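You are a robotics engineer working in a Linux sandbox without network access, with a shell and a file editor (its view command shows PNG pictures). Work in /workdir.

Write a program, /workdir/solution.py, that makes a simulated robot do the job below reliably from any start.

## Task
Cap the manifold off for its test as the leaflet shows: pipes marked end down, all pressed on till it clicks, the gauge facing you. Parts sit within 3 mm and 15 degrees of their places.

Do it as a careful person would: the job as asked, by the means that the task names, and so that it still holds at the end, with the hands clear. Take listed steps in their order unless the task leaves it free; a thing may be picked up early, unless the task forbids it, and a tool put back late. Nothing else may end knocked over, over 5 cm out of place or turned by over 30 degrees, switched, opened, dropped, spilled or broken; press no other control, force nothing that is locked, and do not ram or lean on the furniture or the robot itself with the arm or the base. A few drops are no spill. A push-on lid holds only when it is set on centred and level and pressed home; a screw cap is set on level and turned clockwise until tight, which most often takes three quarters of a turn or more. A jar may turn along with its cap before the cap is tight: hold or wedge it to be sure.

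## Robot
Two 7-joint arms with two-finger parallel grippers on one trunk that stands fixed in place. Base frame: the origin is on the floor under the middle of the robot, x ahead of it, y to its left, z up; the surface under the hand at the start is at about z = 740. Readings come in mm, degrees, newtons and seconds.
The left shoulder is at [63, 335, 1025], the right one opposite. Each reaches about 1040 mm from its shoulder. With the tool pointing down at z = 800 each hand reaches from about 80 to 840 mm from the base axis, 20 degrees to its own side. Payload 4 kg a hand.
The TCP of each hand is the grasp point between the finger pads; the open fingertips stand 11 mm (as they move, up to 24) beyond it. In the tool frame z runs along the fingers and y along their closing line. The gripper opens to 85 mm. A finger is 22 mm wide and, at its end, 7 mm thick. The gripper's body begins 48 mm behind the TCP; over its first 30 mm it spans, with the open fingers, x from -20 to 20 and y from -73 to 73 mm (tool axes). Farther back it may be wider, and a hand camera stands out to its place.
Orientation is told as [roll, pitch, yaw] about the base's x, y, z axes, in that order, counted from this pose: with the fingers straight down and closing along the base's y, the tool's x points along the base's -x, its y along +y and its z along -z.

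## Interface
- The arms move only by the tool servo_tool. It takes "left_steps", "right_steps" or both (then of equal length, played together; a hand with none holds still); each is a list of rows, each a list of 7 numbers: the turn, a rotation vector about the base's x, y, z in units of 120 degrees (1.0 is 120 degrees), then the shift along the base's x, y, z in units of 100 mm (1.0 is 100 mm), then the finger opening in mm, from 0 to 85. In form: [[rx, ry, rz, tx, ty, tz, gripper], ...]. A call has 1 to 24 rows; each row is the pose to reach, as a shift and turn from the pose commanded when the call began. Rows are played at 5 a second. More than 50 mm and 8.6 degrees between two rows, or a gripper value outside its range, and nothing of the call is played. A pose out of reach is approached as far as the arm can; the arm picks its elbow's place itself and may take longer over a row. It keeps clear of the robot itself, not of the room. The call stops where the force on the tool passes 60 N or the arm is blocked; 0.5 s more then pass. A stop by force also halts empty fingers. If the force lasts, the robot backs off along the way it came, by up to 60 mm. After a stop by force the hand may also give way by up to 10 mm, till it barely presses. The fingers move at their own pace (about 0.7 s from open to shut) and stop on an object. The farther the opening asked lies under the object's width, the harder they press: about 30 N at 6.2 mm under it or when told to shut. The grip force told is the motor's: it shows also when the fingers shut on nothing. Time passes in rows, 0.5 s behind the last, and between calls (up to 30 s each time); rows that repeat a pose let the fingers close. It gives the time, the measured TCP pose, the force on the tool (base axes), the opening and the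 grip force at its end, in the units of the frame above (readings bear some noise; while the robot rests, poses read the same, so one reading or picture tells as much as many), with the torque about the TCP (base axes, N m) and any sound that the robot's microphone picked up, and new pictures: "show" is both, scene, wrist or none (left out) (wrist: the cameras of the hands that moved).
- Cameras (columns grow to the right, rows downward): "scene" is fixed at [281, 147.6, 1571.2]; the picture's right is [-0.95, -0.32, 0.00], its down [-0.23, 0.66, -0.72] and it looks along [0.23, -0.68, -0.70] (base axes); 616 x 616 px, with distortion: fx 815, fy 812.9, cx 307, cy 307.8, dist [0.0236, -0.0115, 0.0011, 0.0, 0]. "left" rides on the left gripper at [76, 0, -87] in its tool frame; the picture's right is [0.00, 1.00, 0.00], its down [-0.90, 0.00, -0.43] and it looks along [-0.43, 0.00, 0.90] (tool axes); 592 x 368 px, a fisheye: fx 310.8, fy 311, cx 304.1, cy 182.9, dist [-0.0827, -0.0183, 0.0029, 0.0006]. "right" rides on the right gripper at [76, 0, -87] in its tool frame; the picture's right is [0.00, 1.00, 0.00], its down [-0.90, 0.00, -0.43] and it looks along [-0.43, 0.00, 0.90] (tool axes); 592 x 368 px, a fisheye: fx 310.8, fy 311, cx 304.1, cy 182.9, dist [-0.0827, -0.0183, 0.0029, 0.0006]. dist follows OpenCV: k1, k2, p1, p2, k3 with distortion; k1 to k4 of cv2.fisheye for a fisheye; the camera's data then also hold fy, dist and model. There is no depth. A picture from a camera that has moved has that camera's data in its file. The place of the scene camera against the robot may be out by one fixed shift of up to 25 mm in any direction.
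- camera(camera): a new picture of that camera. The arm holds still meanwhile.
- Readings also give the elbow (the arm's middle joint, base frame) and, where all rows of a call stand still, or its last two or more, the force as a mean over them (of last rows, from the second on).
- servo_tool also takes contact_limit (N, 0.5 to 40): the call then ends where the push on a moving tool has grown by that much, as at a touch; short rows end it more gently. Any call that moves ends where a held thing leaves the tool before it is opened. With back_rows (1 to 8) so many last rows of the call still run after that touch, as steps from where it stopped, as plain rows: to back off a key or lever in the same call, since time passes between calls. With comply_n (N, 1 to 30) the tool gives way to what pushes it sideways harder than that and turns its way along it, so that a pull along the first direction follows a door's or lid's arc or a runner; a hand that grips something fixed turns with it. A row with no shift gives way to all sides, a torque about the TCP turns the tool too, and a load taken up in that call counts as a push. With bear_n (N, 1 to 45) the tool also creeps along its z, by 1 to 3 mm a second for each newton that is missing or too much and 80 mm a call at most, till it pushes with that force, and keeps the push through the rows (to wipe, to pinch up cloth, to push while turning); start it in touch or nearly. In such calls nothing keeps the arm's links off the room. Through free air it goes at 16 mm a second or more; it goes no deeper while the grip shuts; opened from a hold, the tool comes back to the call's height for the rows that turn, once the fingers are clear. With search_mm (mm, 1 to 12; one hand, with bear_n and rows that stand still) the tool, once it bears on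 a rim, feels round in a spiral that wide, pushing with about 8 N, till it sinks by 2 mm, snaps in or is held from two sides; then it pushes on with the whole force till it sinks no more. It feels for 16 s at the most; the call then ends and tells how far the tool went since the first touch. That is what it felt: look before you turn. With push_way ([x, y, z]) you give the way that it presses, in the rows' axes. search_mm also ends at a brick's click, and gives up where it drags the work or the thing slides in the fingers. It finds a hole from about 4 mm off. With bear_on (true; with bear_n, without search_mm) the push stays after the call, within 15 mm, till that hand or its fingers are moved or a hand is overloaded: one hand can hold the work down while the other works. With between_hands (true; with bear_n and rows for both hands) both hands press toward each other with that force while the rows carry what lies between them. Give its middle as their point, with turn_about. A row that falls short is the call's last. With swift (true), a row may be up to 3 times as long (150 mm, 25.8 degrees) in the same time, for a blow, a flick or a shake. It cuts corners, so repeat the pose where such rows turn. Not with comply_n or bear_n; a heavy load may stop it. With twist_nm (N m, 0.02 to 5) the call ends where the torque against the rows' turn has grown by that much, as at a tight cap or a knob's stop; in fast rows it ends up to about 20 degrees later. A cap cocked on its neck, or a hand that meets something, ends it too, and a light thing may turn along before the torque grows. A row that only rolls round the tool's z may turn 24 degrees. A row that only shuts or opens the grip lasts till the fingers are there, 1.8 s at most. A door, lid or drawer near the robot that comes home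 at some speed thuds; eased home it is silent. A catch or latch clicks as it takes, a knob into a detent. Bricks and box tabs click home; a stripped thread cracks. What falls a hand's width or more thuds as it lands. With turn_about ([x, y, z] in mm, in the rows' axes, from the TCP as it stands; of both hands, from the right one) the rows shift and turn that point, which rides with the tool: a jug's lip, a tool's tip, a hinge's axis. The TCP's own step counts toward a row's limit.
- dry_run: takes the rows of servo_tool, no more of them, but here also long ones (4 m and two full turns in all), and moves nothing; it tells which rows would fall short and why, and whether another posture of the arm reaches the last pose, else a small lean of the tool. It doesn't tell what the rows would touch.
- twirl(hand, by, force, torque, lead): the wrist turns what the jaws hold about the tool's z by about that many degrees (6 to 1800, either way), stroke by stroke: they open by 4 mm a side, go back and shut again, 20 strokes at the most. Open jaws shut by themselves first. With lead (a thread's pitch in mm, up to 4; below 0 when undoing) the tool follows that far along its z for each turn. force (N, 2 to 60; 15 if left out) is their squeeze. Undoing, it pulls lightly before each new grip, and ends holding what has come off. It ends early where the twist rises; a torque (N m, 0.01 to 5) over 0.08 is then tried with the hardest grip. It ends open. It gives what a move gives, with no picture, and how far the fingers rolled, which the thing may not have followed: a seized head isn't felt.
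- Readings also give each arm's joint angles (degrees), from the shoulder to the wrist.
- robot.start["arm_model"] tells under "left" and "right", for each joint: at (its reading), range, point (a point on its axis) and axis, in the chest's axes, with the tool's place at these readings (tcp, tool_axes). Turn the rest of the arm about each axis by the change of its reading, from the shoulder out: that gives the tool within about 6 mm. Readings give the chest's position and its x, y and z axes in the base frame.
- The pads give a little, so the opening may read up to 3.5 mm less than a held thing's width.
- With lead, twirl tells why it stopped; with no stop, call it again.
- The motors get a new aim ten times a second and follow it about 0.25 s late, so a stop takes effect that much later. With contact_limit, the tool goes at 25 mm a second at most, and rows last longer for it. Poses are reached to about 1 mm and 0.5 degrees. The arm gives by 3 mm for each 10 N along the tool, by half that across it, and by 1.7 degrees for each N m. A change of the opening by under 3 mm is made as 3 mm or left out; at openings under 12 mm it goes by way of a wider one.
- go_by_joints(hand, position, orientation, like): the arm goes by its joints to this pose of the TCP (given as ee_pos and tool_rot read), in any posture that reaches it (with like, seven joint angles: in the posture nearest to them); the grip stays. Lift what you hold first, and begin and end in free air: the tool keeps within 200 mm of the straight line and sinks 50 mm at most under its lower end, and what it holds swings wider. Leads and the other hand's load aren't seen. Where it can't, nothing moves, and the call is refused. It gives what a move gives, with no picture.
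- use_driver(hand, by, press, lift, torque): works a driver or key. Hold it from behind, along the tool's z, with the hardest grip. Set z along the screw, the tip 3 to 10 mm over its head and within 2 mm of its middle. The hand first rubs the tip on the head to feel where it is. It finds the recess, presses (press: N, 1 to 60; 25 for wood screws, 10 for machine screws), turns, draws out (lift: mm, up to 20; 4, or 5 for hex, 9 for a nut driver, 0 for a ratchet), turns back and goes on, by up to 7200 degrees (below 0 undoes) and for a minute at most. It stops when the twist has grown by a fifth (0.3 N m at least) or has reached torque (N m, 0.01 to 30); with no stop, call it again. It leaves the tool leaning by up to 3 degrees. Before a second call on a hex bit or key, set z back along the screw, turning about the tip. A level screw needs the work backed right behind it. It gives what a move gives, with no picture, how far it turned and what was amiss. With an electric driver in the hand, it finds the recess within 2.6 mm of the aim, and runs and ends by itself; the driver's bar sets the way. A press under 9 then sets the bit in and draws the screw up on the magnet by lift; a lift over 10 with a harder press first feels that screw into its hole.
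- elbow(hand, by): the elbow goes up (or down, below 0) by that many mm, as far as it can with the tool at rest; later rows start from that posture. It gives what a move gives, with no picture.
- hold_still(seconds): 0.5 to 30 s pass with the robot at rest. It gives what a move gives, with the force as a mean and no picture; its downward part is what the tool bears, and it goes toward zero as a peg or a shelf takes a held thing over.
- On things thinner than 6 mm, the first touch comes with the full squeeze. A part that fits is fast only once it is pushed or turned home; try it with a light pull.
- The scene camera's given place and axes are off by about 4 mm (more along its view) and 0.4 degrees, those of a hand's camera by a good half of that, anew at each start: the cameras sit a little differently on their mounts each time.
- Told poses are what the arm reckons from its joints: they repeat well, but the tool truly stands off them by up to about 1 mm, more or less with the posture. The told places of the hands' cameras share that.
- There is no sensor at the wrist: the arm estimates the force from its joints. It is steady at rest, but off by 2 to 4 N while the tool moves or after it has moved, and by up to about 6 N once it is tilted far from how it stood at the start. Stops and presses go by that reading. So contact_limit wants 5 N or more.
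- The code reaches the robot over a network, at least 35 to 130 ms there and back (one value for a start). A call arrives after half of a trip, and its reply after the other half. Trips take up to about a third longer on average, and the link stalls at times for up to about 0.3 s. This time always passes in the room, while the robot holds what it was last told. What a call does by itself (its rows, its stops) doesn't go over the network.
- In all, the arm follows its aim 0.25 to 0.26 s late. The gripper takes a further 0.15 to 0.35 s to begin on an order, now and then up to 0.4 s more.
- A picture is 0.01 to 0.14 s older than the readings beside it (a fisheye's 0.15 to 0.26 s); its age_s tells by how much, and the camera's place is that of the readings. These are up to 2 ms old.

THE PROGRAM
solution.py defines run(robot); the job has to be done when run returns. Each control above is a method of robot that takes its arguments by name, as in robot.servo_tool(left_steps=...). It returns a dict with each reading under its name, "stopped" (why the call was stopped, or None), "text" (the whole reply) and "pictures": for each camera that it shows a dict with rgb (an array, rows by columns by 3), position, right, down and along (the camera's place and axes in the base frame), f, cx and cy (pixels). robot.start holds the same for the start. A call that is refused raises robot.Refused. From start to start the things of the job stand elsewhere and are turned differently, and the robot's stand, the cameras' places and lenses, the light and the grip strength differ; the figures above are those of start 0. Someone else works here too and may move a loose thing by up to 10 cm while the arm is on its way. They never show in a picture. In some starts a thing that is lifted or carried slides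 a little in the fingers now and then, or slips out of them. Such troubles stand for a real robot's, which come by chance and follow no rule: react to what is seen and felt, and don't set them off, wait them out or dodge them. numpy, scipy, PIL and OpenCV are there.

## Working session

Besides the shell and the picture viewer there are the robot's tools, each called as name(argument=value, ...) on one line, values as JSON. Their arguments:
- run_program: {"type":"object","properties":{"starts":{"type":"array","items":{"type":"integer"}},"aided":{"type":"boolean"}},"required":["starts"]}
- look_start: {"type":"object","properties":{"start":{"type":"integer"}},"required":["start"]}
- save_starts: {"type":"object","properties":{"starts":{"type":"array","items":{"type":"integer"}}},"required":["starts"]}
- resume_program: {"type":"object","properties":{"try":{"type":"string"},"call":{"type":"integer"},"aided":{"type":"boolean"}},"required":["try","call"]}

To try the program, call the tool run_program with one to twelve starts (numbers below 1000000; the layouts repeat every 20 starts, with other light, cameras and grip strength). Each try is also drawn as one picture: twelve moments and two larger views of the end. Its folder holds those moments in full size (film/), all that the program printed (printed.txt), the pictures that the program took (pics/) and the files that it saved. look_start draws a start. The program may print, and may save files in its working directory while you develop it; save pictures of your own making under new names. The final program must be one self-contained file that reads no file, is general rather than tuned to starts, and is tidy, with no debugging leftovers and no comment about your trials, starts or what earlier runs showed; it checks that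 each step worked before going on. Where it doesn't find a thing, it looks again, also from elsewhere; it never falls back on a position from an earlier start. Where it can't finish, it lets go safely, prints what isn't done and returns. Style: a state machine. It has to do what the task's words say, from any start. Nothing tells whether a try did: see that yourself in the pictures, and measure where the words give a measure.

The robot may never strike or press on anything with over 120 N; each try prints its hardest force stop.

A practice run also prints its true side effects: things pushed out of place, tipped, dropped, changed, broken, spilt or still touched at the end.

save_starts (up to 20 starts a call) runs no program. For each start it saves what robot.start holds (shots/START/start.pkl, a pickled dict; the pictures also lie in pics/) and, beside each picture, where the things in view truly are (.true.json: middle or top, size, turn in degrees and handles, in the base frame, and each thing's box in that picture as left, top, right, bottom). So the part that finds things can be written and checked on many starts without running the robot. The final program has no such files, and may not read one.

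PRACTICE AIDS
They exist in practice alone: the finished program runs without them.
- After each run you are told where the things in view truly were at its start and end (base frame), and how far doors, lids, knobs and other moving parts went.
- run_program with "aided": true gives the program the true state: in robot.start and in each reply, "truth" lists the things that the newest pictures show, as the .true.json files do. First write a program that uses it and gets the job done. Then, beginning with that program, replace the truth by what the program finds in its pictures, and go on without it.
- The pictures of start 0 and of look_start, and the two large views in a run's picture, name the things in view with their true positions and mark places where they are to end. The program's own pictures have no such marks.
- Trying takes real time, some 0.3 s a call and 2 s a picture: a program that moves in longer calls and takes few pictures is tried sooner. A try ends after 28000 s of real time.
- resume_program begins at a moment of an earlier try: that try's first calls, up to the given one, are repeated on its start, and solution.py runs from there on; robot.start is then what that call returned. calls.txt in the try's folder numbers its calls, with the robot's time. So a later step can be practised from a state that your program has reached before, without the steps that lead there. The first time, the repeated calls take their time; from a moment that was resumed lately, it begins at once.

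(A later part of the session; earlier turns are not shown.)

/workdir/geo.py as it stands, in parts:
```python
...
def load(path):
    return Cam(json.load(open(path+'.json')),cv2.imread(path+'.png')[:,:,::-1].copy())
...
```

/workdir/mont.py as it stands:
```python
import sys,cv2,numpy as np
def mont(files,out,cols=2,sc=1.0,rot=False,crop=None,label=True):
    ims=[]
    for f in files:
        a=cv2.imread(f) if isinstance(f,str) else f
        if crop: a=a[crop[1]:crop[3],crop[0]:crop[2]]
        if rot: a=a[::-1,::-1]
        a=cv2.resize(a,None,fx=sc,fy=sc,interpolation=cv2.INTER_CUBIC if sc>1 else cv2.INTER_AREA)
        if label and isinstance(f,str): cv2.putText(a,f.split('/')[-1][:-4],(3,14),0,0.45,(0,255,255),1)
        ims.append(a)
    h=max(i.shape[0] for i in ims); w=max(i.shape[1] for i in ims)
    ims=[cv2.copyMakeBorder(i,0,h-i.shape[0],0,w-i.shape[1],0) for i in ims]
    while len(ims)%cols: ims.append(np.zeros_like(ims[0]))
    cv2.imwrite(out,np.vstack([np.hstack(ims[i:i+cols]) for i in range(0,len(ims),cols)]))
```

run_program(starts=[60,61,62,63,64,65,66,67,68,69,70,71])

```text
start 60: the program ran to its end; ended at 629 s after 346 calls; force stops 0; side effects: none; picture: runs/025_start60/film.png
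truly, at the start (base frame, mm): white pipe liner middle [507.0, -334.0, 757.0], turned 90.0 degrees; white pipe liner middle [559.0, -334.0, 757.0], turned 90.0 degrees; white pipe liner middle [611.0, -334.0, 757.0], turned 90.0 degrees; white pipe liner middle [663.0, -334.0, 757.0], turned 90.0 degrees; red valve handle middle [381.0, -640.0, 750.0], turned -107.0 degrees; red pipe tail middle [559.0, -286.0, 789.0], turned 90.0 degrees; push-fit stop end middle [436.0, -474.0, 754.0], turned 123.0 degrees; yellow valve handle middle [451.0, -535.0, 750.0], turned -93.0 degrees; yellow pipe tail middle [663.0, -286.0, 789.0], turned 90.0 degrees; push-fit stop end middle [478.0, -399.0, 754.0], turned 81.0 degrees; green valve handle middle [424.0, -687.0, 750.0], turned -98.0 degrees; green pipe tail middle [507.0, -286.0, 789.0], turned 90.0 degrees; push-fit stop end middle [510.0, -508.0, 754.0], turned 100.0 degrees; blue valve handle middle [449.0, -633.0, 750.0], turned -77.0 degrees; blue pipe tail middle [611.0, -286.0, 789.0], turned 90.0 degrees; push-fit stop end middle [511.0, -568.0, 754.0], turned 72.0 degrees
truly, at the end (base frame, mm): white pipe liner middle [633.0, -543.0, 871.0], turned 90.0 degrees; white pipe liner middle [633.0, -653.0, 871.0], turned 88.0 degrees; red valve handle middle [583.0, -488.0, 812.0], turned -90.0 degrees; red pipe tail middle [633.0, -488.0, 839.0], turned 90.0 degrees; push-fit stop end middle [633.0, -543.0, 873.0], turned 123.0 degrees; yellow valve handle middle [583.0, -543.0, 812.0], turned -90.0 degrees; yellow pipe tail middle [633.0, -543.0, 839.0], turned 90.0 degrees; push-fit stop end middle [633.0, -488.0, 873.0], turned 83.0 degrees; green valve handle middle [583.0, -598.0, 812.0], turned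 -90.0 degrees; green pipe tail middle [633.0, -598.0, 839.0], turned 90.0 degrees; push-fit stop end middle [633.0, -598.0, 873.0], turned 98.0 degrees; blue valve handle middle [583.0, -653.0, 812.0], turned -90.0 degrees; blue pipe tail middle [633.0, -653.0, 839.0], turned 90.0 degrees; push-fit stop end middle [633.0, -653.0, 874.0], turned 73.0 degrees; pressure gauge middle [583.0, -432.0, 838.0], turned -89.0 degrees; brown abrasive block middle [495.0, 55.0, 755.0], turned -90.0 degrees
The manifold is capped off.

start 61: the program ran to its end; ended at 570 s after 309 calls; force stops 0; side effects: none; picture: runs/025_start61/film.png
truly, at the start (base frame, mm): white pipe liner middle [507.0, -334.0, 757.0], turned 90.0 degrees; white pipe liner middle [559.0, -334.0, 757.0], turned 90.0 degrees; white pipe liner middle [611.0, -334.0, 757.0], turned 90.0 degrees; white pipe liner middle [663.0, -334.0, 757.0], turned 90.0 degrees; red valve handle middle [408.0, -693.0, 750.0], turned -89.0 degrees; red pipe tail middle [559.0, -286.0, 789.0], turned 90.0 degrees; push-fit stop end middle [397.0, -457.0, 754.0], turned 65.0 degrees; yellow valve handle middle [490.0, -614.0, 750.0], turned -99.0 degrees; yellow pipe tail middle [663.0, -286.0, 789.0], turned 90.0 degrees; push-fit stop end middle [412.0, -565.0, 754.0], turned 119.0 degrees; green valve handle middle [385.0, -648.0, 750.0], turned -67.0 degrees; green pipe tail middle [507.0, -286.0, 789.0], turned 90.0 degrees; push-fit stop end middle [477.0, -487.0, 754.0], turned 92.0 degrees; blue valve handle middle [515.0, -728.0, 750.0], turned -61.0 degrees; blue pipe tail middle [611.0, -286.0, 789.0], turned 90.0 degrees; push-fit stop end middle [478.0, -560.0, 754.0], turned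 73.0 degrees
truly, at the end (base frame, mm): white pipe liner middle [633.0, -543.0, 871.0], turned 89.0 degrees; white pipe liner middle [633.0, -653.0, 871.0], turned 90.0 degrees; red valve handle middle [583.0, -488.0, 812.0], turned -90.0 degrees; red pipe tail middle [633.0, -488.0, 839.0], turned 90.0 degrees; push-fit stop end middle [633.0, -487.0, 874.0], turned 64.0 degrees; yellow valve handle middle [583.0, -543.0, 812.0], turned -90.0 degrees; yellow pipe tail middle [633.0, -543.0, 839.0], turned 90.0 degrees; push-fit stop end middle [633.0, -542.0, 874.0], turned 119.0 degrees; green valve handle middle [583.0, -598.0, 812.0], turned -90.0 degrees; green pipe tail middle [633.0, -598.0, 839.0], turned 90.0 degrees; push-fit stop end middle [634.0, -598.0, 874.0], turned 91.0 degrees; blue valve handle middle [583.0, -653.0, 812.0], turned -90.0 degrees; blue pipe tail middle [633.0, -653.0, 839.0], turned 90.0 degrees; push-fit stop end middle [633.0, -653.0, 873.0], turned 72.0 degrees; pressure gauge middle [583.0, -432.0, 838.0], turned -90.0 degrees; manifold leaflet middle [809.0, -592.0, 873.0], turned -84.0 degrees
The manifold is capped off.

start 62: the program ran to its end; ended at 574 s after 315 calls; force stops 0; side effects: none; picture: runs/025_start62/film.png
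truly, at the start (base frame, mm): white pipe liner middle [507.0, -334.0, 757.0], turned 90.0 degrees; white pipe liner middle [559.0, -334.0, 757.0], turned 90.0 degrees; white pipe liner middle [611.0, -334.0, 757.0], turned 90.0 degrees; white pipe liner middle [663.0, -334.0, 757.0], turned 90.0 degrees; red valve handle middle [426.0, -643.0, 750.0], turned -73.0 degrees; red pipe tail middle [559.0, -286.0, 789.0], turned 90.0 degrees; push-fit stop end middle [418.0, -473.0, 754.0], turned 124.0 degrees; yellow valve handle middle [508.0, -543.0, 750.0], turned -95.0 degrees; yellow pipe tail middle [663.0, -286.0, 789.0], turned 90.0 degrees; push-fit stop end middle [501.0, -398.0, 754.0], turned 122.0 degrees; green valve handle middle [482.0, -810.0, 750.0], turned -87.0 degrees; green pipe tail middle [507.0, -286.0, 789.0], turned 90.0 degrees; push-fit stop end middle [473.0, -480.0, 754.0], turned 87.0 degrees; blue valve handle middle [395.0, -542.0, 750.0], turned -53.0 degrees; blue pipe tail middle [611.0, -286.0, 789.0], turned 90.0 degrees; push-fit stop end middle [516.0, -478.0, 754.0], turned 96.0 degrees
truly, at the end (base frame, mm): white pipe liner middle [633.0, -543.0, 871.0], turned 90.0 degrees; white pipe liner middle [633.0, -653.0, 871.0], turned 88.0 degrees; red valve handle middle [583.0, -488.0, 812.0], turned -90.0 degrees; red pipe tail middle [633.0, -488.0, 839.0], turned 90.0 degrees; push-fit stop end middle [633.0, -488.0, 874.0], turned 123.0 degrees; yellow valve handle middle [583.0, -543.0, 812.0], turned -90.0 degrees; yellow pipe tail middle [633.0, -543.0, 839.0], turned 90.0 degrees; push-fit stop end middle [634.0, -543.0, 874.0], turned 121.0 degrees; green valve handle middle [583.0, -598.0, 812.0], turned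 -90.0 degrees; green pipe tail middle [633.0, -598.0, 839.0], turned 90.0 degrees; push-fit stop end middle [633.0, -598.0, 873.0], turned 89.0 degrees; blue valve handle middle [583.0, -653.0, 812.0], turned -90.0 degrees; blue pipe tail middle [633.0, -653.0, 839.0], turned 90.0 degrees; push-fit stop end middle [633.0, -653.0, 873.0], turned 94.0 degrees; pressure gauge middle [583.0, -432.0, 838.0], turned -90.0 degrees; brown abrasive block middle [495.0, 55.0, 755.0], turned -90.0 degrees
The manifold is capped off.

start 63: the program ran to its end; ended at 555 s after 289 calls; force stops 0; side effects: none; picture: runs/025_start63/film.png
truly, at the start (base frame, mm): white pipe liner middle [507.0, -334.0, 757.0], turned 90.0 degrees; white pipe liner middle [559.0, -334.0, 757.0], turned 90.0 degrees; white pipe liner middle [611.0, -334.0, 757.0], turned 90.0 degrees; white pipe liner middle [663.0, -334.0, 757.0], turned 90.0 degrees; red valve handle middle [399.0, -642.0, 750.0], turned -98.0 degrees; red pipe tail middle [559.0, -286.0, 789.0], turned 90.0 degrees; push-fit stop end middle [380.0, -482.0, 754.0], turned 111.0 degrees; yellow valve handle middle [461.0, -619.0, 750.0], turned -102.0 degrees; yellow pipe tail middle [663.0, -286.0, 789.0], turned 90.0 degrees; push-fit stop end middle [478.0, -458.0, 754.0], turned 85.0 degrees; green valve handle middle [509.0, -778.0, 750.0], turned -119.0 degrees; green pipe tail middle [507.0, -286.0, 789.0], turned 90.0 degrees; push-fit stop end middle [426.0, -542.0, 754.0], turned 110.0 degrees; blue valve handle middle [481.0, -710.0, 750.0], turned -62.0 degrees; blue pipe tail middle [611.0, -286.0, 789.0], turned 90.0 degrees; push-fit stop end middle [490.0, -509.0, 754.0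], turned 92.0 degrees
truly, at the end (base frame, mm): white pipe liner middle [633.0, -543.0, 871.0], turned 90.0 degrees; white pipe liner middle [633.0, -653.0, 871.0], turned 91.0 degrees; red valve handle middle [583.0, -488.0, 812.0], turned -90.0 degrees; red pipe tail middle [633.0, -488.0, 839.0], turned 90.0 degrees; push-fit stop end middle [633.0, -488.0, 874.0], turned 113.0 degrees; yellow valve handle middle [583.0, -543.0, 812.0], turned -90.0 degrees; yellow pipe tail middle [633.0, -543.0, 839.0], turned 90.0 degrees; push-fit stop end middle [633.0, -598.0, 874.0], turned 86.0 degrees; green valve handle middle [583.0, -598.0, 812.0], turned -89.0 degrees; green pipe tail middle [633.0, -598.0, 839.0], turned 90.0 degrees; push-fit stop end middle [633.0, -543.0, 874.0], turned 111.0 degrees; blue valve handle middle [583.0, -653.0, 812.0], turned -90.0 degrees; blue pipe tail middle [633.0, -653.0, 839.0], turned 90.0 degrees; push-fit stop end middle [633.0, -653.0, 873.0], turned 91.0 degrees; pressure gauge middle [583.0, -432.0, 838.0], turned -90.0 degrees; brown abrasive block middle [495.0, 55.0, 755.0], turned -90.0 degrees
The manifold is capped off.

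start 64: the program ran to its end; ended at 563 s after 305 calls; force stops 0; side effects: none; picture: runs/025_start64/film.png
truly, at the start (base frame, mm): white pipe liner middle [507.0, -334.0, 757.0], turned 90.0 degrees; white pipe liner middle [559.0, -334.0, 757.0], turned 90.0 degrees; white pipe liner middle [611.0, -334.0, 757.0], turned 90.0 degrees; white pipe liner middle [663.0, -334.0, 757.0], turned 90.0 degrees; red valve handle middle [491.0, -720.0, 750.0], turned -97.0 degrees; red pipe tail middle [559.0, -286.0, 789.0], turned 90.0 degrees; push-fit stop end middle [417.0, -483.0, 754.0], turned 67.0 degrees; yellow valve handle middle [440.0, -618.0, 750.0], turned -118.0 degrees; yellow pipe tail middle [663.0, -286.0, 789.0], turned 90.0 degrees; push-fit stop end middle [414.0, -540.0, 754.0], turned 79.0 degrees; green valve handle middle [581.0, -837.0, 750.0], turned -56.0 degrees; green pipe tail middle [507.0, -286.0, 789.0], turned 90.0 degrees; push-fit stop end middle [507.0, -430.0, 754.0], turned 102.0 degrees; blue valve handle middle [474.0, -532.0, 750.0], turned -50.0 degrees; blue pipe tail middle [611.0, -286.0, 789.0], turned 90.0 degrees; push-fit stop end middle [483.0, -479.0, 754.0], turned 87.0 degrees
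truly, at the end (base frame, mm): white pipe liner middle [633.0, -543.0, 871.0], turned 89.0 degrees; white pipe liner middle [633.0, -653.0, 871.0], turned 87.0 degrees; red valve handle middle [583.0, -488.0, 812.0], turned -90.0 degrees; red pipe tail middle [633.0, -488.0, 839.0], turned 90.0 degrees; push-fit stop end middle [634.0, -488.0, 874.0], turned 67.0 degrees; yellow valve handle middle [583.0, -543.0, 812.0], turned -90.0 degrees; yellow pipe tail middle [633.0, -543.0, 839.0], turned 90.0 degrees; push-fit stop end middle [633.0, -543.0, 874.0], turned 81.0 degrees; green valve handle middle [583.0, -598.0, 812.0], turned -90.0 degrees; green pipe tail middle [633.0, -598.0, 839.0], turned 90.0 degrees; push-fit stop end middle [633.0, -598.0, 874.0], turned 101.0 degrees; blue valve handle middle [583.0, -653.0, 812.0], turned -90.0 degrees; blue pipe tail middle [633.0, -653.0, 839.0], turned 90.0 degrees; push-fit stop end middle [633.0, -653.0, 874.0], turned 89.0 degrees; pressure gauge middle [583.0, -432.0, 838.0], turned -90.0 degrees; manifold leaflet middle [805.0, -630.0, 873.0], turned -84.0 degrees
The manifold is capped off.

start 65: the program ran to its end; ended at 594 s after 326 calls; force stops 0; side effects: none; picture: runs/025_start65/film.png
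truly, at the start (base frame, mm): white pipe liner middle [507.0, -334.0, 757.0], turned 90.0 degrees; white pipe liner middle [559.0, -334.0, 757.0], turned 90.0 degrees; white pipe liner middle [611.0, -334.0, 757.0], turned 90.0 degrees; white pipe liner middle [663.0, -334.0, 757.0], turned 90.0 degrees; red valve handle middle [377.0, -608.0, 750.0], turned -115.0 degrees; red pipe tail middle [559.0, -286.0, 789.0], turned 90.0 degrees; push-fit stop end middle [427.0, -490.0, 754.0], turned 67.0 degrees; yellow valve handle middle [465.0, -608.0, 750.0], turned -97.0 degrees; yellow pipe tail middle [663.0, -286.0, 789.0], turned 90.0 degrees; push-fit stop end middle [503.0, -398.0, 754.0], turned 88.0 degrees; green valve handle middle [600.0, -830.0, 750.0], turned -113.0 degrees; green pipe tail middle [507.0, -286.0, 789.0], turned 90.0 degrees; push-fit stop end middle [494.0, -475.0, 754.0], turned 93.0 degrees; blue valve handle middle [486.0, -660.0, 750.0], turned -42.0 degrees; blue pipe tail middle [611.0, -286.0, 789.0], turned 90.0 degrees; push-fit stop end middle [465.0, -551.0, 754.0], turned 97.0 degrees
truly, at the end (base frame, mm): white pipe liner middle [634.0, -543.0, 871.0], turned 89.0 degrees; white pipe liner middle [633.0, -653.0, 871.0], turned 91.0 degrees; red valve handle middle [583.0, -488.0, 812.0], turned -90.0 degrees; red pipe tail middle [633.0, -488.0, 839.0], turned 90.0 degrees; push-fit stop end middle [633.0, -543.0, 874.0], turned 65.0 degrees; yellow valve handle middle [583.0, -543.0, 812.0], turned -90.0 degrees; yellow pipe tail middle [633.0, -543.0, 839.0], turned 90.0 degrees; push-fit stop end middle [633.0, -488.0, 874.0], turned 90.0 degrees; green valve handle middle [583.0, -598.0, 812.0], turned 90.0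 degrees; green pipe tail middle [633.0, -598.0, 839.0], turned 90.0 degrees; push-fit stop end middle [633.0, -653.0, 874.0], turned 93.0 degrees; blue valve handle middle [583.0, -653.0, 812.0], turned -90.0 degrees; blue pipe tail middle [633.0, -653.0, 839.0], turned 91.0 degrees; push-fit stop end middle [633.0, -598.0, 874.0], turned 95.0 degrees; pressure gauge middle [583.0, -432.0, 838.0], turned -90.0 degrees; brown abrasive block middle [495.0, 55.0, 755.0], turned -90.0 degrees
The manifold is capped off.

start 66: the program ran to its end; ended at 582 s after 326 calls; force stops 0; side effects: none; picture: runs/025_start66/film.png
truly, at the start (base frame, mm): white pipe liner middle [507.0, -334.0, 757.0], turned 90.0 degrees; white pipe liner middle [559.0, -334.0, 757.0], turned 90.0 degrees; white pipe liner middle [611.0, -334.0, 757.0], turned 90.0 degrees; white pipe liner middle [663.0, -334.0, 757.0], turned 90.0 degrees; red valve handle middle [409.0, -649.0, 750.0], turned -92.0 degrees; red pipe tail middle [559.0, -286.0, 789.0], turned 90.0 degrees; push-fit stop end middle [426.0, -392.0, 754.0], turned 98.0 degrees; yellow valve handle middle [436.0, -564.0, 750.0], turned -114.0 degrees; yellow pipe tail middle [663.0, -286.0, 789.0], turned 90.0 degrees; push-fit stop end middle [460.0, -450.0, 754.0], turned 91.0 degrees; green valve handle middle [438.0, -709.0, 750.0], turned -96.0 degrees; green pipe tail middle [507.0, -286.0, 789.0], turned 90.0 degrees; push-fit stop end middle [434.0, -505.0, 754.0], turned 88.0 degrees; blue valve handle middle [488.0, -603.0, 750.0], turned -89.0 degrees; blue pipe tail middle [611.0, -286.0, 789.0], turned 90.0 degrees; push-fit stop end middle [522.0, -529.0, 754.0], turned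 90.0 degrees
truly, at the end (base frame, mm): white pipe liner middle [633.0, -543.0, 871.0], turned 89.0 degrees; white pipe liner middle [633.0, -653.0, 871.0], turned 90.0 degrees; red valve handle middle [583.0, -488.0, 812.0], turned -90.0 degrees; red pipe tail middle [633.0, -488.0, 839.0], turned 90.0 degrees; push-fit stop end middle [633.0, -488.0, 873.0], turned 95.0 degrees; yellow valve handle middle [583.0, -543.0, 812.0], turned -90.0 degrees; yellow pipe tail middle [633.0, -543.0, 839.0], turned 90.0 degrees; push-fit stop end middle [633.0, -543.0, 873.0], turned 90.0 degrees; green valve handle middle [583.0, -598.0, 812.0], turned -90.0 degrees; green pipe tail middle [633.0, -598.0, 839.0], turned 90.0 degrees; push-fit stop end middle [633.0, -598.0, 873.0], turned 89.0 degrees; blue valve handle middle [583.0, -653.0, 812.0], turned -90.0 degrees; blue pipe tail middle [633.0, -653.0, 839.0], turned 90.0 degrees; push-fit stop end middle [633.0, -653.0, 873.0], turned 90.0 degrees; pressure gauge middle [583.0, -432.0, 838.0], turned -90.0 degrees; brown abrasive block middle [495.0, 55.0, 755.0], turned -90.0 degrees
The manifold is capped off.

start 67: the program ran to its end; ended at 647 s after 321 calls; force stops 0; side effects: none; picture: runs/025_start67/film.png
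truly, at the start (base frame, mm): white pipe liner middle [507.0, -334.0, 757.0], turned 90.0 degrees; white pipe liner middle [559.0, -334.0, 757.0], turned 90.0 degrees; white pipe liner middle [611.0, -334.0, 757.0], turned 90.0 degrees; white pipe liner middle [663.0, -334.0, 757.0], turned 90.0 degrees; red valve handle middle [419.0, -703.0, 750.0], turned -136.0 degrees; red pipe tail middle [559.0, -286.0, 789.0], turned 90.0 degrees; push-fit stop end middle [487.0, -406.0, 754.0], turned 127.0 degrees; yellow valve handle middle [435.0, -559.0, 750.0], turned -71.0 degrees; yellow pipe tail middle [663.0, -286.0, 789.0], turned 90.0 degrees; push-fit stop end middle [435.0, -471.0, 754.0], turned 85.0 degrees; green valve handle middle [571.0, -829.0, 750.0], turned -107.0 degrees; green pipe tail middle [507.0, -286.0, 789.0], turned 90.0 degrees; push-fit stop end middle [491.0, -509.0, 754.0], turned 70.0 degrees; blue valve handle middle [492.0, -646.0, 750.0], turned -72.0 degrees; blue pipe tail middle [611.0, -286.0, 789.0], turned 90.0 degrees; push-fit stop end middle [493.0, -563.0, 754.0], turned 72.0 degrees
truly, at the end (base frame, mm): white pipe liner middle [633.0, -543.0, 871.0], turned 90.0 degrees; white pipe liner middle [633.0, -653.0, 871.0], turned 90.0 degrees; white pipe liner middle [633.0, -597.0, 871.0], turned 91.0 degrees; red valve handle middle [583.0, -488.0, 812.0], turned -90.0 degrees; red pipe tail middle [633.0, -488.0, 839.0], turned 90.0 degrees; push-fit stop end middle [633.0, -488.0, 873.0], turned 126.0 degrees; yellow valve handle middle [583.0, -543.0, 812.0], turned -90.0 degrees; yellow pipe tail middle [633.0, -543.0, 839.0], turned 90.0 degrees; push-fit stop end middle [634.0, -543.0, 874.0], turned 88.0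 degrees; green valve handle middle [583.0, -598.0, 812.0], turned 90.0 degrees; green pipe tail middle [633.0, -598.0, 839.0], turned 90.0 degrees; push-fit stop end middle [633.0, -598.0, 874.0], turned 69.0 degrees; blue valve handle middle [583.0, -653.0, 812.0], turned -90.0 degrees; blue pipe tail middle [633.0, -653.0, 839.0], turned 90.0 degrees; push-fit stop end middle [633.0, -653.0, 873.0], turned 71.0 degrees; pressure gauge middle [583.0, -432.0, 838.0], turned -89.0 degrees
The manifold is capped off.

start 68: the program ran to its end; ended at 949 s after 468 calls; force stops 0; side effects: none; picture: runs/025_start68/film.png
truly, at the start (base frame, mm): white pipe liner middle [507.0, -334.0, 757.0], turned 90.0 degrees; white pipe liner middle [559.0, -334.0, 757.0], turned 90.0 degrees; white pipe liner middle [611.0, -334.0, 757.0], turned 90.0 degrees; white pipe liner middle [663.0, -334.0, 757.0], turned 90.0 degrees; red valve handle middle [413.0, -622.0, 750.0], turned -126.0 degrees; red pipe tail middle [559.0, -286.0, 789.0], turned 90.0 degrees; push-fit stop end middle [496.0, -407.0, 754.0], turned 94.0 degrees; yellow valve handle middle [493.0, -621.0, 750.0], turned -92.0 degrees; yellow pipe tail middle [663.0, -286.0, 789.0], turned 90.0 degrees; push-fit stop end middle [429.0, -517.0, 754.0], turned 82.0 degrees; green valve handle middle [578.0, -831.0, 750.0], turned -93.0 degrees; green pipe tail middle [507.0, -286.0, 789.0], turned 90.0 degrees; push-fit stop end middle [512.0, -461.0, 754.0], turned 68.0 degrees; blue valve handle middle [510.0, -682.0, 750.0], turned -85.0 degrees; blue pipe tail middle [611.0, -286.0, 789.0], turned 90.0 degrees; push-fit stop end middle [451.0, -560.0, 754.0], turned 91.0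 degrees
truly, at the end (base frame, mm): white pipe liner middle [633.0, -543.0, 871.0], turned 90.0 degrees; white pipe liner middle [633.0, -653.0, 871.0], turned 90.0 degrees; red valve handle middle [583.0, -488.0, 812.0], turned -90.0 degrees; red pipe tail middle [633.0, -488.0, 839.0], turned 90.0 degrees; push-fit stop end middle [633.0, -488.0, 874.0], turned 92.0 degrees; yellow valve handle middle [583.0, -543.0, 812.0], turned 90.0 degrees; yellow pipe tail middle [633.0, -543.0, 839.0], turned 90.0 degrees; push-fit stop end middle [633.0, -543.0, 874.0], turned 84.0 degrees; green valve handle middle [583.0, -598.0, 812.0], turned 90.0 degrees; green pipe tail middle [633.0, -598.0, 839.0], turned 90.0 degrees; push-fit stop end middle [633.0, -653.0, 874.0], turned 66.0 degrees; blue valve handle middle [583.0, -653.0, 812.0], turned -90.0 degrees; blue pipe tail middle [633.0, -653.0, 839.0], turned 90.0 degrees; push-fit stop end middle [633.0, -598.0, 874.0], turned 90.0 degrees; pressure gauge middle [583.0, -432.0, 838.0], turned -90.0 degrees; brown abrasive block middle [495.0, 55.0, 755.0], turned -90.0 degrees
carry: The part has left the fingers. 
The manifold is capped off.

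start 69: the program ran to its end; ended at 584 s after 336 calls; force stops 0; side effects: none; picture: runs/025_start69/film.png
truly, at the start (base frame, mm): white pipe liner middle [507.0, -334.0, 757.0], turned 90.0 degrees; white pipe liner middle [559.0, -334.0, 757.0], turned 90.0 degrees; white pipe liner middle [611.0, -334.0, 757.0], turned 90.0 degrees; white pipe liner middle [663.0, -334.0, 757.0], turned 90.0 degrees; red valve handle middle [464.0, -713.0, 750.0], turned -129.0 degrees; red pipe tail middle [559.0, -286.0, 789.0], turned 90.0 degrees; push-fit stop end middle [514.0, -394.0, 754.0], turned 108.0 degrees; yellow valve handle middle [505.0, -617.0, 750.0], turned -111.0 degrees; yellow pipe tail middle [663.0, -286.0, 789.0], turned 90.0 degrees; push-fit stop end middle [468.0, -424.0, 754.0], turned 90.0 degrees; green valve handle middle [424.0, -649.0, 750.0], turned -118.0 degrees; green pipe tail middle [507.0, -286.0, 789.0], turned 90.0 degrees; push-fit stop end middle [472.0, -497.0, 754.0], turned 83.0 degrees; blue valve handle middle [497.0, -662.0, 750.0], turned -84.0 degrees; blue pipe tail middle [611.0, -286.0, 789.0], turned 90.0 degrees; push-fit stop end middle [477.0, -549.0, 754.0], turned 116.0 degrees
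truly, at the end (base frame, mm): white pipe liner middle [633.0, -543.0, 871.0], turned 90.0 degrees; white pipe liner middle [633.0, -653.0, 871.0], turned 91.0 degrees; white pipe liner middle [633.0, -598.0, 871.0], turned 89.0 degrees; white pipe liner middle [633.0, -488.0, 871.0], turned 94.0 degrees; red valve handle middle [583.0, -488.0, 812.0], turned -90.0 degrees; red pipe tail middle [633.0, -488.0, 839.0], turned 90.0 degrees; push-fit stop end middle [633.0, -543.0, 873.0], turned 108.0 degrees; yellow valve handle middle [583.0, -543.0, 812.0], turned -90.0 degrees; yellow pipe tail middle [633.0, -543.0, 839.0], turned 90.0 degrees; push-fit stop end middle [633.0, -488.0, 873.0], turned 90.0 degrees; green valve handle middle [583.0, -598.0, 812.0], turned -90.0 degrees; green pipe tail middle [633.0, -598.0, 839.0], turned 90.0 degrees; push-fit stop end middle [633.0, -598.0, 873.0], turned 87.0 degrees; blue valve handle middle [583.0, -653.0, 812.0], turned -90.0 degrees; blue pipe tail middle [633.0, -653.0, 839.0], turned 90.0 degrees; push-fit stop end middle [633.0, -653.0, 873.0], turned 117.0 degrees
The manifold is capped off.

start 70: the program ran to its end; ended at 545 s after 298 calls; force stops 0; side effects: none; picture: runs/025_start70/film.png
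truly, at the start (base frame, mm): white pipe liner middle [507.0, -334.0, 757.0], turned 90.0 degrees; white pipe liner middle [559.0, -334.0, 757.0], turned 90.0 degrees; white pipe liner middle [611.0, -334.0, 757.0], turned 90.0 degrees; white pipe liner middle [663.0, -334.0, 757.0], turned 70.0 degrees; red valve handle middle [429.0, -689.0, 750.0], turned -92.0 degrees; red pipe tail middle [559.0, -286.0, 789.0], turned 90.0 degrees; push-fit stop end middle [434.0, -421.0, 754.0], turned 91.0 degrees; yellow valve handle middle [488.0, -607.0, 750.0], turned -91.0 degrees; yellow pipe tail middle [663.0, -286.0, 789.0], turned 90.0 degrees; push-fit stop end middle [509.0, -432.0, 754.0], turned 84.0 degrees; green valve handle middle [496.0, -695.0, 750.0], turned -97.0 degrees; green pipe tail middle [507.0, -286.0, 789.0], turned 90.0 degrees; push-fit stop end middle [439.0, -484.0, 754.0], turned 84.0 degrees; blue valve handle middle [487.0, -646.0, 750.0], turned -105.0 degrees; blue pipe tail middle [611.0, -286.0, 789.0], turned 90.0 degrees; push-fit stop end middle [492.0, -563.0, 754.0], turned 104.0 degrees
truly, at the end (base frame, mm): white pipe liner middle [633.0, -543.0, 871.0], turned 91.0 degrees; white pipe liner middle [633.0, -653.0, 871.0], turned 90.0 degrees; white pipe liner middle [633.0, -598.0, 871.0], turned 91.0 degrees; white pipe liner middle [633.0, -488.0, 871.0], turned 67.0 degrees; red valve handle middle [583.0, -488.0, 812.0], turned -90.0 degrees; red pipe tail middle [633.0, -488.0, 839.0], turned 90.0 degrees; push-fit stop end middle [633.0, -488.0, 873.0], turned 90.0 degrees; yellow valve handle middle [583.0, -543.0, 812.0], turned -90.0 degrees; yellow pipe tail middle [633.0, -543.0, 839.0], turned 90.0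 degrees; push-fit stop end middle [633.0, -598.0, 874.0], turned 86.0 degrees; green valve handle middle [583.0, -598.0, 812.0], turned -90.0 degrees; green pipe tail middle [633.0, -598.0, 839.0], turned 90.0 degrees; push-fit stop end middle [633.0, -543.0, 874.0], turned 87.0 degrees; blue valve handle middle [583.0, -653.0, 812.0], turned -90.0 degrees; blue pipe tail middle [633.0, -653.0, 839.0], turned 90.0 degrees; push-fit stop end middle [633.0, -653.0, 874.0], turned 104.0 degrees
The manifold is capped off.

start 71: the program ran to its end; ended at 588 s after 330 calls; force stops 0; side effects: none; picture: runs/025_start71/film.png
truly, at the start (base frame, mm): white pipe liner middle [507.0, -334.0, 757.0], turned 90.0 degrees; white pipe liner middle [559.0, -334.0, 757.0], turned 90.0 degrees; white pipe liner middle [611.0, -334.0, 757.0], turned 90.0 degrees; white pipe liner middle [663.0, -334.0, 757.0], turned 90.0 degrees; red valve handle middle [361.0, -596.0, 750.0], turned -131.0 degrees; red pipe tail middle [559.0, -286.0, 789.0], turned 90.0 degrees; push-fit stop end middle [442.0, -398.0, 754.0], turned 69.0 degrees; yellow valve handle middle [513.0, -562.0, 750.0], turned -99.0 degrees; yellow pipe tail middle [663.0, -286.0, 789.0], turned 90.0 degrees; push-fit stop end middle [436.0, -552.0, 754.0], turned 100.0 degrees; green valve handle middle [501.0, -754.0, 750.0], turned -113.0 degrees; green pipe tail middle [507.0, -286.0, 789.0], turned 90.0 degrees; push-fit stop end middle [515.0, -437.0, 754.0], turned 83.0 degrees; blue valve handle middle [463.0, -684.0, 750.0], turned -100.0 degrees; blue pipe tail middle [611.0, -286.0, 789.0], turned 90.0 degrees; push-fit stop end middle [461.0, -502.0, 754.0], turned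 108.0 degrees
truly, at the end (base frame, mm): white pipe liner middle [633.0, -543.0, 871.0], turned 90.0 degrees; white pipe liner middle [633.0, -653.0, 871.0], turned 91.0 degrees; white pipe liner middle [633.0, -598.0, 871.0], turned 88.0 degrees; red valve handle middle [583.0, -488.0, 812.0], turned -90.0 degrees; red pipe tail middle [633.0, -488.0, 839.0], turned 90.0 degrees; push-fit stop end middle [633.0, -488.0, 873.0], turned 68.0 degrees; yellow valve handle middle [583.0, -543.0, 812.0], turned -89.0 degrees; yellow pipe tail middle [633.0, -543.0, 839.0], turned 90.0 degrees; push-fit stop end middle [633.0, -543.0, 873.0], turned 99.0 degrees; green valve handle middle [583.0, -598.0, 812.0], turned -90.0 degrees; green pipe tail middle [633.0, -598.0, 839.0], turned 90.0 degrees; push-fit stop end middle [634.0, -653.0, 874.0], turned 85.0 degrees; blue valve handle middle [583.0, -653.0, 812.0], turned -90.0 degrees; blue pipe tail middle [633.0, -653.0, 839.0], turned 91.0 degrees; push-fit stop end middle [633.0, -598.0, 873.0], turned 109.0 degrees; pressure gauge middle [583.0, -432.0, 838.0], turned -90.0 degrees
The manifold is capped off.
```

```bash
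cd /workdir && cat endviews.py; md5sum solution.py runs/025_start6*/solution.py | cut -c1-8 | sort | uniq -c; cat runs/025_start68/printed.txt; python3 endviews.py 025_start68 025_start69 025_start70; for s in 60 61 62 63 64 65 66 67 68 69 70 71; do echo -n "$s: "; cat runs/025_start$s/printed.txt | tr '\n' '|'; echo; done; head -5 runs/025_start68/calls.txt
```

```text
import sys,glob,cv2,numpy as np
tiles=[]
for a in sys.argv[1:]:
  for d in sorted(glob.glob(f'runs/{a}*')):
    im=cv2.imread(d+'/film.png')[620:900,700:1100].copy(); cv2.putText(im,d[5:],(5,15),0,.5,(255,255,255),1); tiles.append(im)
while len(tiles)%4: tiles.append(0*tiles[0])
cv2.imwrite('v/ends.png',np.vstack([np.hstack(tiles[i:i+4]) for i in range(0,len(tiles),4)]))
     11 93f4cc1b
carry: The part has left the fingers. 
The manifold is capped off.
60: The manifold is capped off.|
61: The manifold is capped off.|
62: The manifold is capped off.|
63: The manifold is capped off.|
64: The manifold is capped off.|
65: The manifold is capped off.|
66: The manifold is capped off.|
67: The manifold is capped off.|
68: carry: The part has left the fingers. |The manifold is capped off.|
69: The manifold is capped off.|
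70: The manifold is capped off.|
71: The manifold is capped off.|
1 0.7 s dry_run
2 4.0 s servo_tool
3 4.2 s dry_run
4 6.6 s servo_tool
5 6.8 s dry_run
```

View /workdir/v/ends.png

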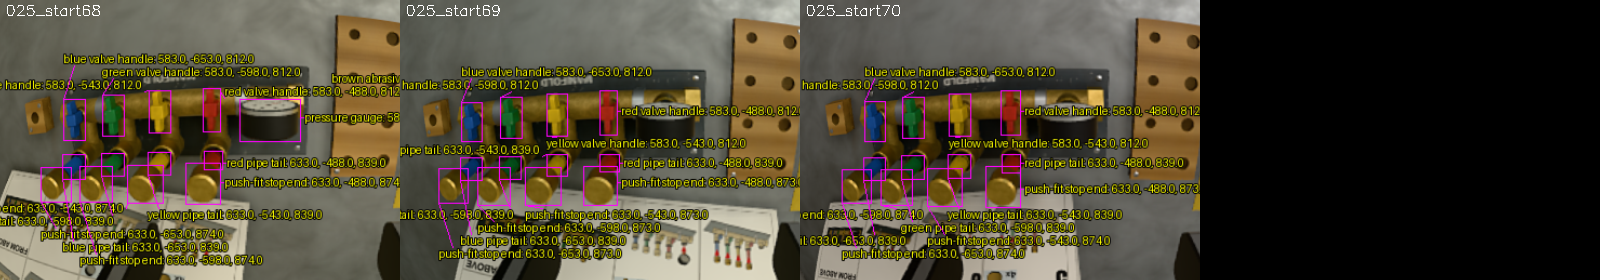

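```bash
cd /workdir && python3 - <<'E'
import glob,cv2,numpy as np
from mont import mont
ims=[]
for s in range(60,72):
    f=sorted(glob.glob(f'runs/025_start{s}/film/*.png'))[-1]
    a=cv2.imread(f)
    if s==60: print(f,a.shape)
    h,w=a.shape[:2]
    a=cv2.resize(a[int(.36*h):int(.92*h),int(.0*w):int(.62*w)],None,fx=400/(.62*w),fy=400/(.62*w),interpolation=cv2.INTER_CUBIC)
    a=np.clip(a*1.25,0,255).astype(np.uint8)
    cv2.putText(a,str(s),(5,15),0,.5,(0,255,255),1); ims.append(a)
mont(ims,'v/a2.png',4)
E
```

```text
runs/025_start60/film/11_629s.png (400, 640, 3)
```

View /workdir/v/a2.png

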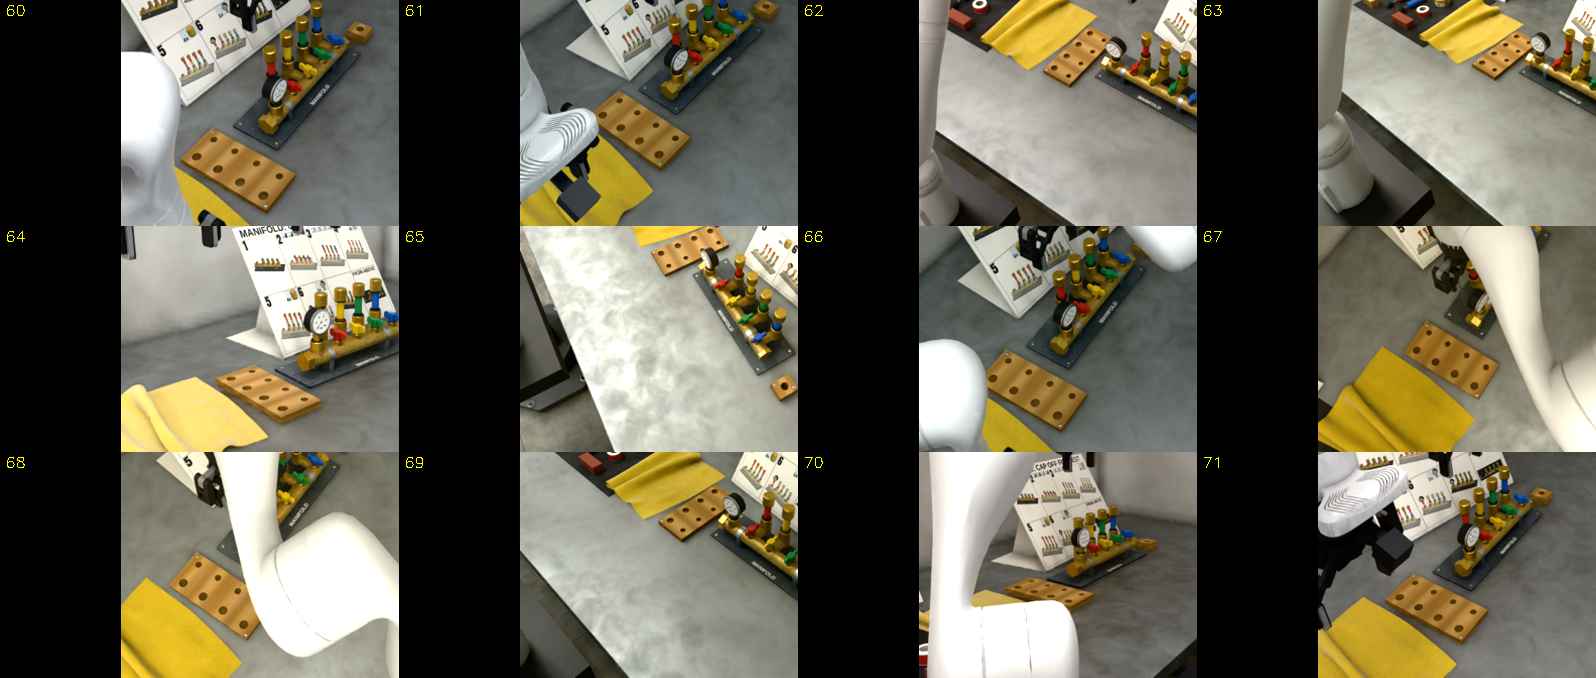

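View /workdir/runs/025_start68/film.png

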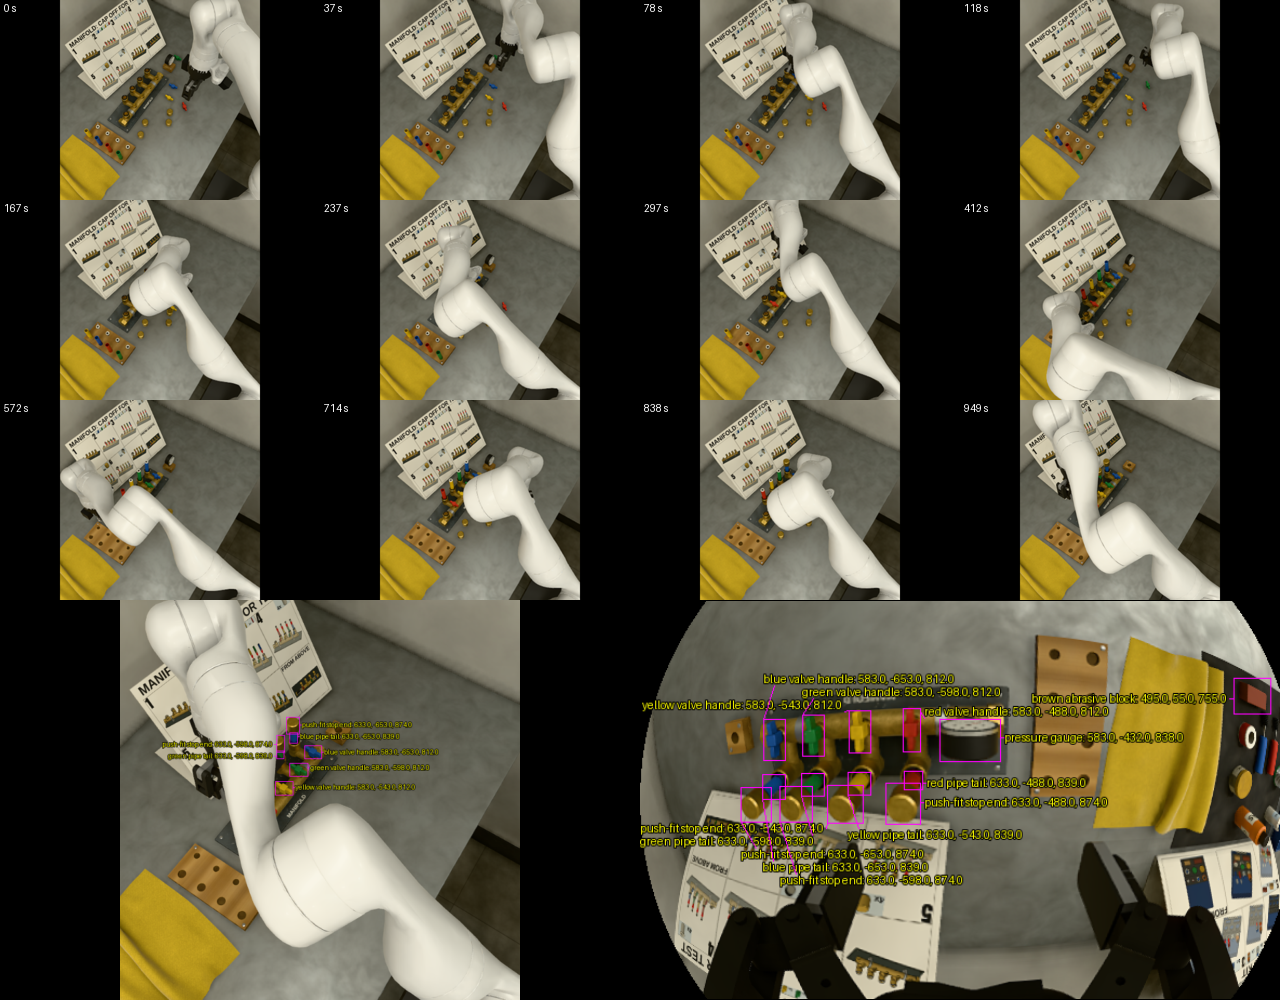

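```bash
cd /workdir && python3 - <<'E'
import glob,json,cv2,numpy as np
from mont import mont
def pics(s):
    return sorted(glob.glob(f'runs/025_start{s}/pics/*_right.json'),key=lambda f:int(f.split('/')[-1].split('_')[0]))
print(' '.join(f"{f.split('/')[-1][:-11]}:{[round(v) for v in json.load(open(f))['position']]}".replace(' ','') for f in pics(68)[14:]))
# the picture taken after the last liner was pressed
ims=[]
for s in range(60,72):
    c=[f for f in pics(s) if (lambda p: abs(p[1]+488)<8 and abs(p[0]-557)<8 and p[2]>1030)(json.load(open(f))['position'])]
    a=cv2.imread(c[0][:-4]+'png')[90:260,60:380]; a=np.clip(a*1.2,0,255).astype(np.uint8)
    cv2.putText(a,str(s),(5,15),0,.5,(0,255,255),1); ims.append(a)
mont(ims,'v/a2.png',4)
E
```

```text
036:[574,-316,1010] 040:[485,-683,946] 042:[434,-690,882] 059:[517,-800,959] 081:[457,-844,922] 083:[575,-725,922] 087:[379,-635,922] 090:[397,-677,883] 108:[469,-621,949] 110:[415,-619,882] 113:[467,-621,948] 115:[428,-587,920] 135:[456,-844,919] 137:[575,-726,920] 141:[379,-635,919] 143:[397,-677,881] 159:[388,-622,920] 161:[350,-577,882] 176:[586,-287,960] 178:[534,-287,953] 195:[482,-288,960] 197:[431,-287,954] 214:[638,-287,958] 216:[587,-287,953] 234:[534,-287,959] 236:[483,-287,954] 250:[534,-335,927] 252:[482,-335,891] 265:[556,-654,1016] 267:[586,-334,928] 270:[534,-336,892] 285:[556,-599,1017] 287:[482,-335,929] 289:[430,-335,892] 303:[556,-544,1018] 305:[638,-335,928] 307:[586,-335,892] 315:[624,-406,940] 318:[528,-406,954] 320:[647,-525,940] 322:[765,-406,941] 325:[589,-367,917] 327:[494,-367,933] 329:[613,-486,934] 332:[732,-367,917] 342:[670,-369,937] 344:[574,-369,917] 346:[694,-487,917] 348:[813,-370,971] 363:[382,-636,917] 365:[285,-636,917] 367:[405,-755,917] 369:[524,-636,917] 379:[379,-636,918] 381:[284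,-636,918] 383:[403,-755,918] 385:[523,-636,918] 398:[402,-754,918] 400:[521,-635,918] 403:[320,-549,918] 422:[405,-754,922] 424:[524,-635,922] 428:[322,-550,922] 430:[329,-636,886] 444:[557,-490,1019] 446:[488,-461,948] 448:[436,-463,891] 452:[557,-655,1017] 461:[427,-562,924] 463:[375,-562,890] 468:[558,-600,1016] 477:[406,-518,926] 479:[352,-518,890] 483:[557,-544,1017] 493:[472,-408,943] 495:[420,-408,890] 499:[557,-489,1016] 508:[550,-759,958] 510:[507,-766,947] 514:[507,-434,982]Traceback (most recent call last):
  File "<stdin>", line 10, in <module>
IndexError: list index out of range
```

View /workdir/v/a2.png

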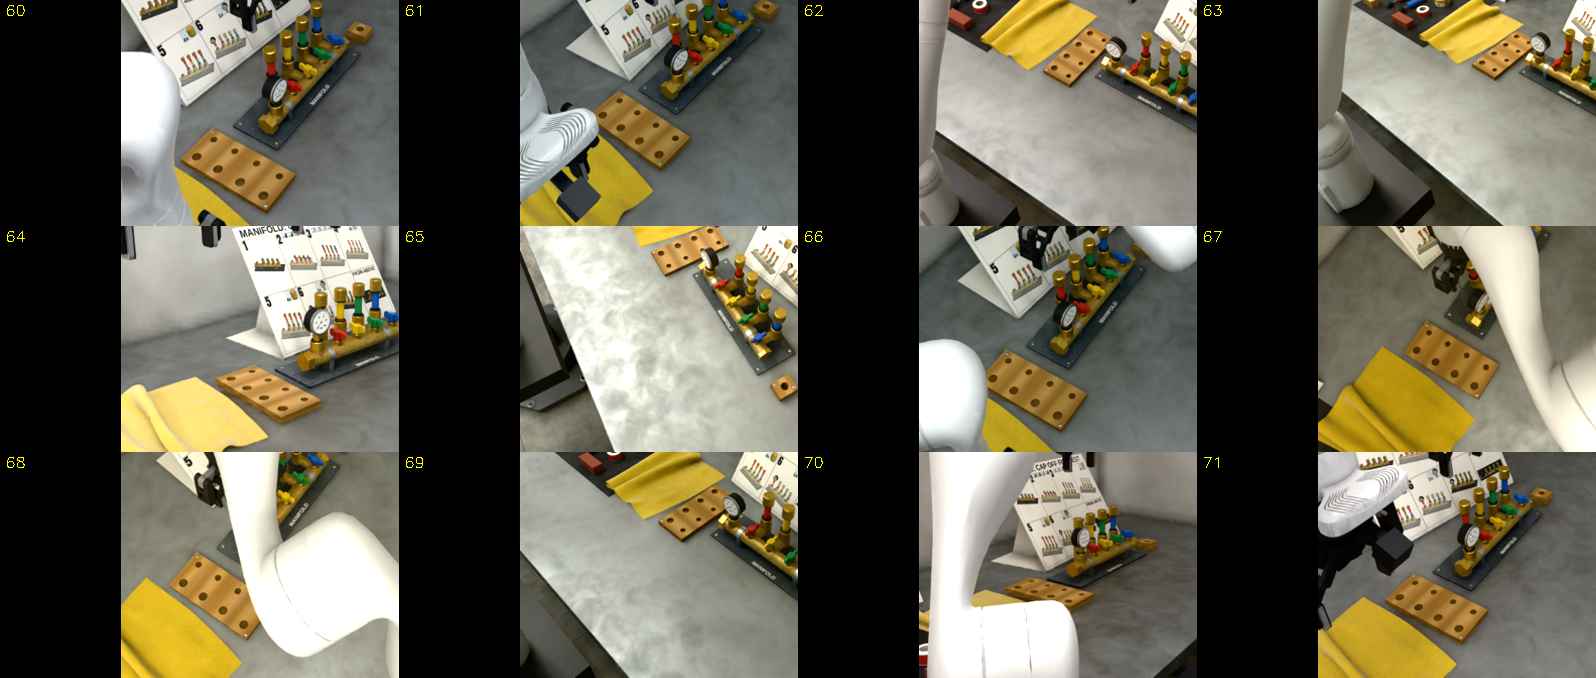

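```bash
cd /workdir && rm -f v/a2.png v/a3.png && python3 - <<'E'
import glob,json,cv2,numpy as np
from mont import mont
def pics(s):
    return sorted(glob.glob(f'runs/025_start{s}/pics/*_right.json'),key=lambda f:int(f.split('/')[-1].split('_')[0]))
ims=[]
for s in range(60,72):
    c=[f for f in pics(s)[14:] if (lambda p: abs(p[1]+488)<8 and abs(p[0]-557)<8 and p[2]>1010)(json.load(open(f))['position'])]
    a=cv2.imread(c[0][:-4]+'png')[60:300,30:380]; a=np.clip(a*1.2,0,255).astype(np.uint8)
    cv2.putText(a,str(s),(5,15),0,.5,(0,255,255),1); ims.append(a)
mont(ims,'v/a2.png',4)
d='runs/025_start68/pics/'
mont([d+f'{n}_right.png' for n in ('110','115','143','325','342','430')],'v/a3.png',3,0.8)
E
sed -n 95,135p runs/025_start68/calls.txt | tr '\n' ';'
```

```text
95 182.6 s servo_tool;96 184.5 s servo_tool;97 185.4 s servo_tool;98 185.7 s dry_run;99 190.5 s servo_tool;100 192.2 s servo_tool;101 194.2 s servo_tool;102 195.7 s servo_tool;103 196.8 s servo_tool;104 197.3 s dry_run;105 197.8 s dry_run;106 198.2 s dry_run;107 202.6 s servo_tool;108 204.1 s servo_tool;109 204.4 s dry_run;110 208.4 s servo_tool;111 209.0 s dry_run;112 213.4 s servo_tool;113 217.1 s servo_tool;114 220.3 s dry_run;115 223.2 s servo_tool;116 224.7 s servo_tool;117 226.6 s servo_tool;118 228.2 s servo_tool;119 231.8 s servo_tool;120 234.1 s servo_tool;121 235.5 s servo_tool;122 236.5 s servo_tool;123 238.0 s servo_tool;124 239.2 s servo_tool;125 241.6 s servo_tool;126 243.6 s servo_tool;127 245.0 s servo_tool;128 245.3 s dry_run;129 248.4 s servo_tool;130 248.8 s dry_run;131 251.5 s servo_tool;132 253.0 s servo_tool;133 254.8 s servo_tool;134 256.3 s servo_tool;135 259.6 s servo_tool;
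```

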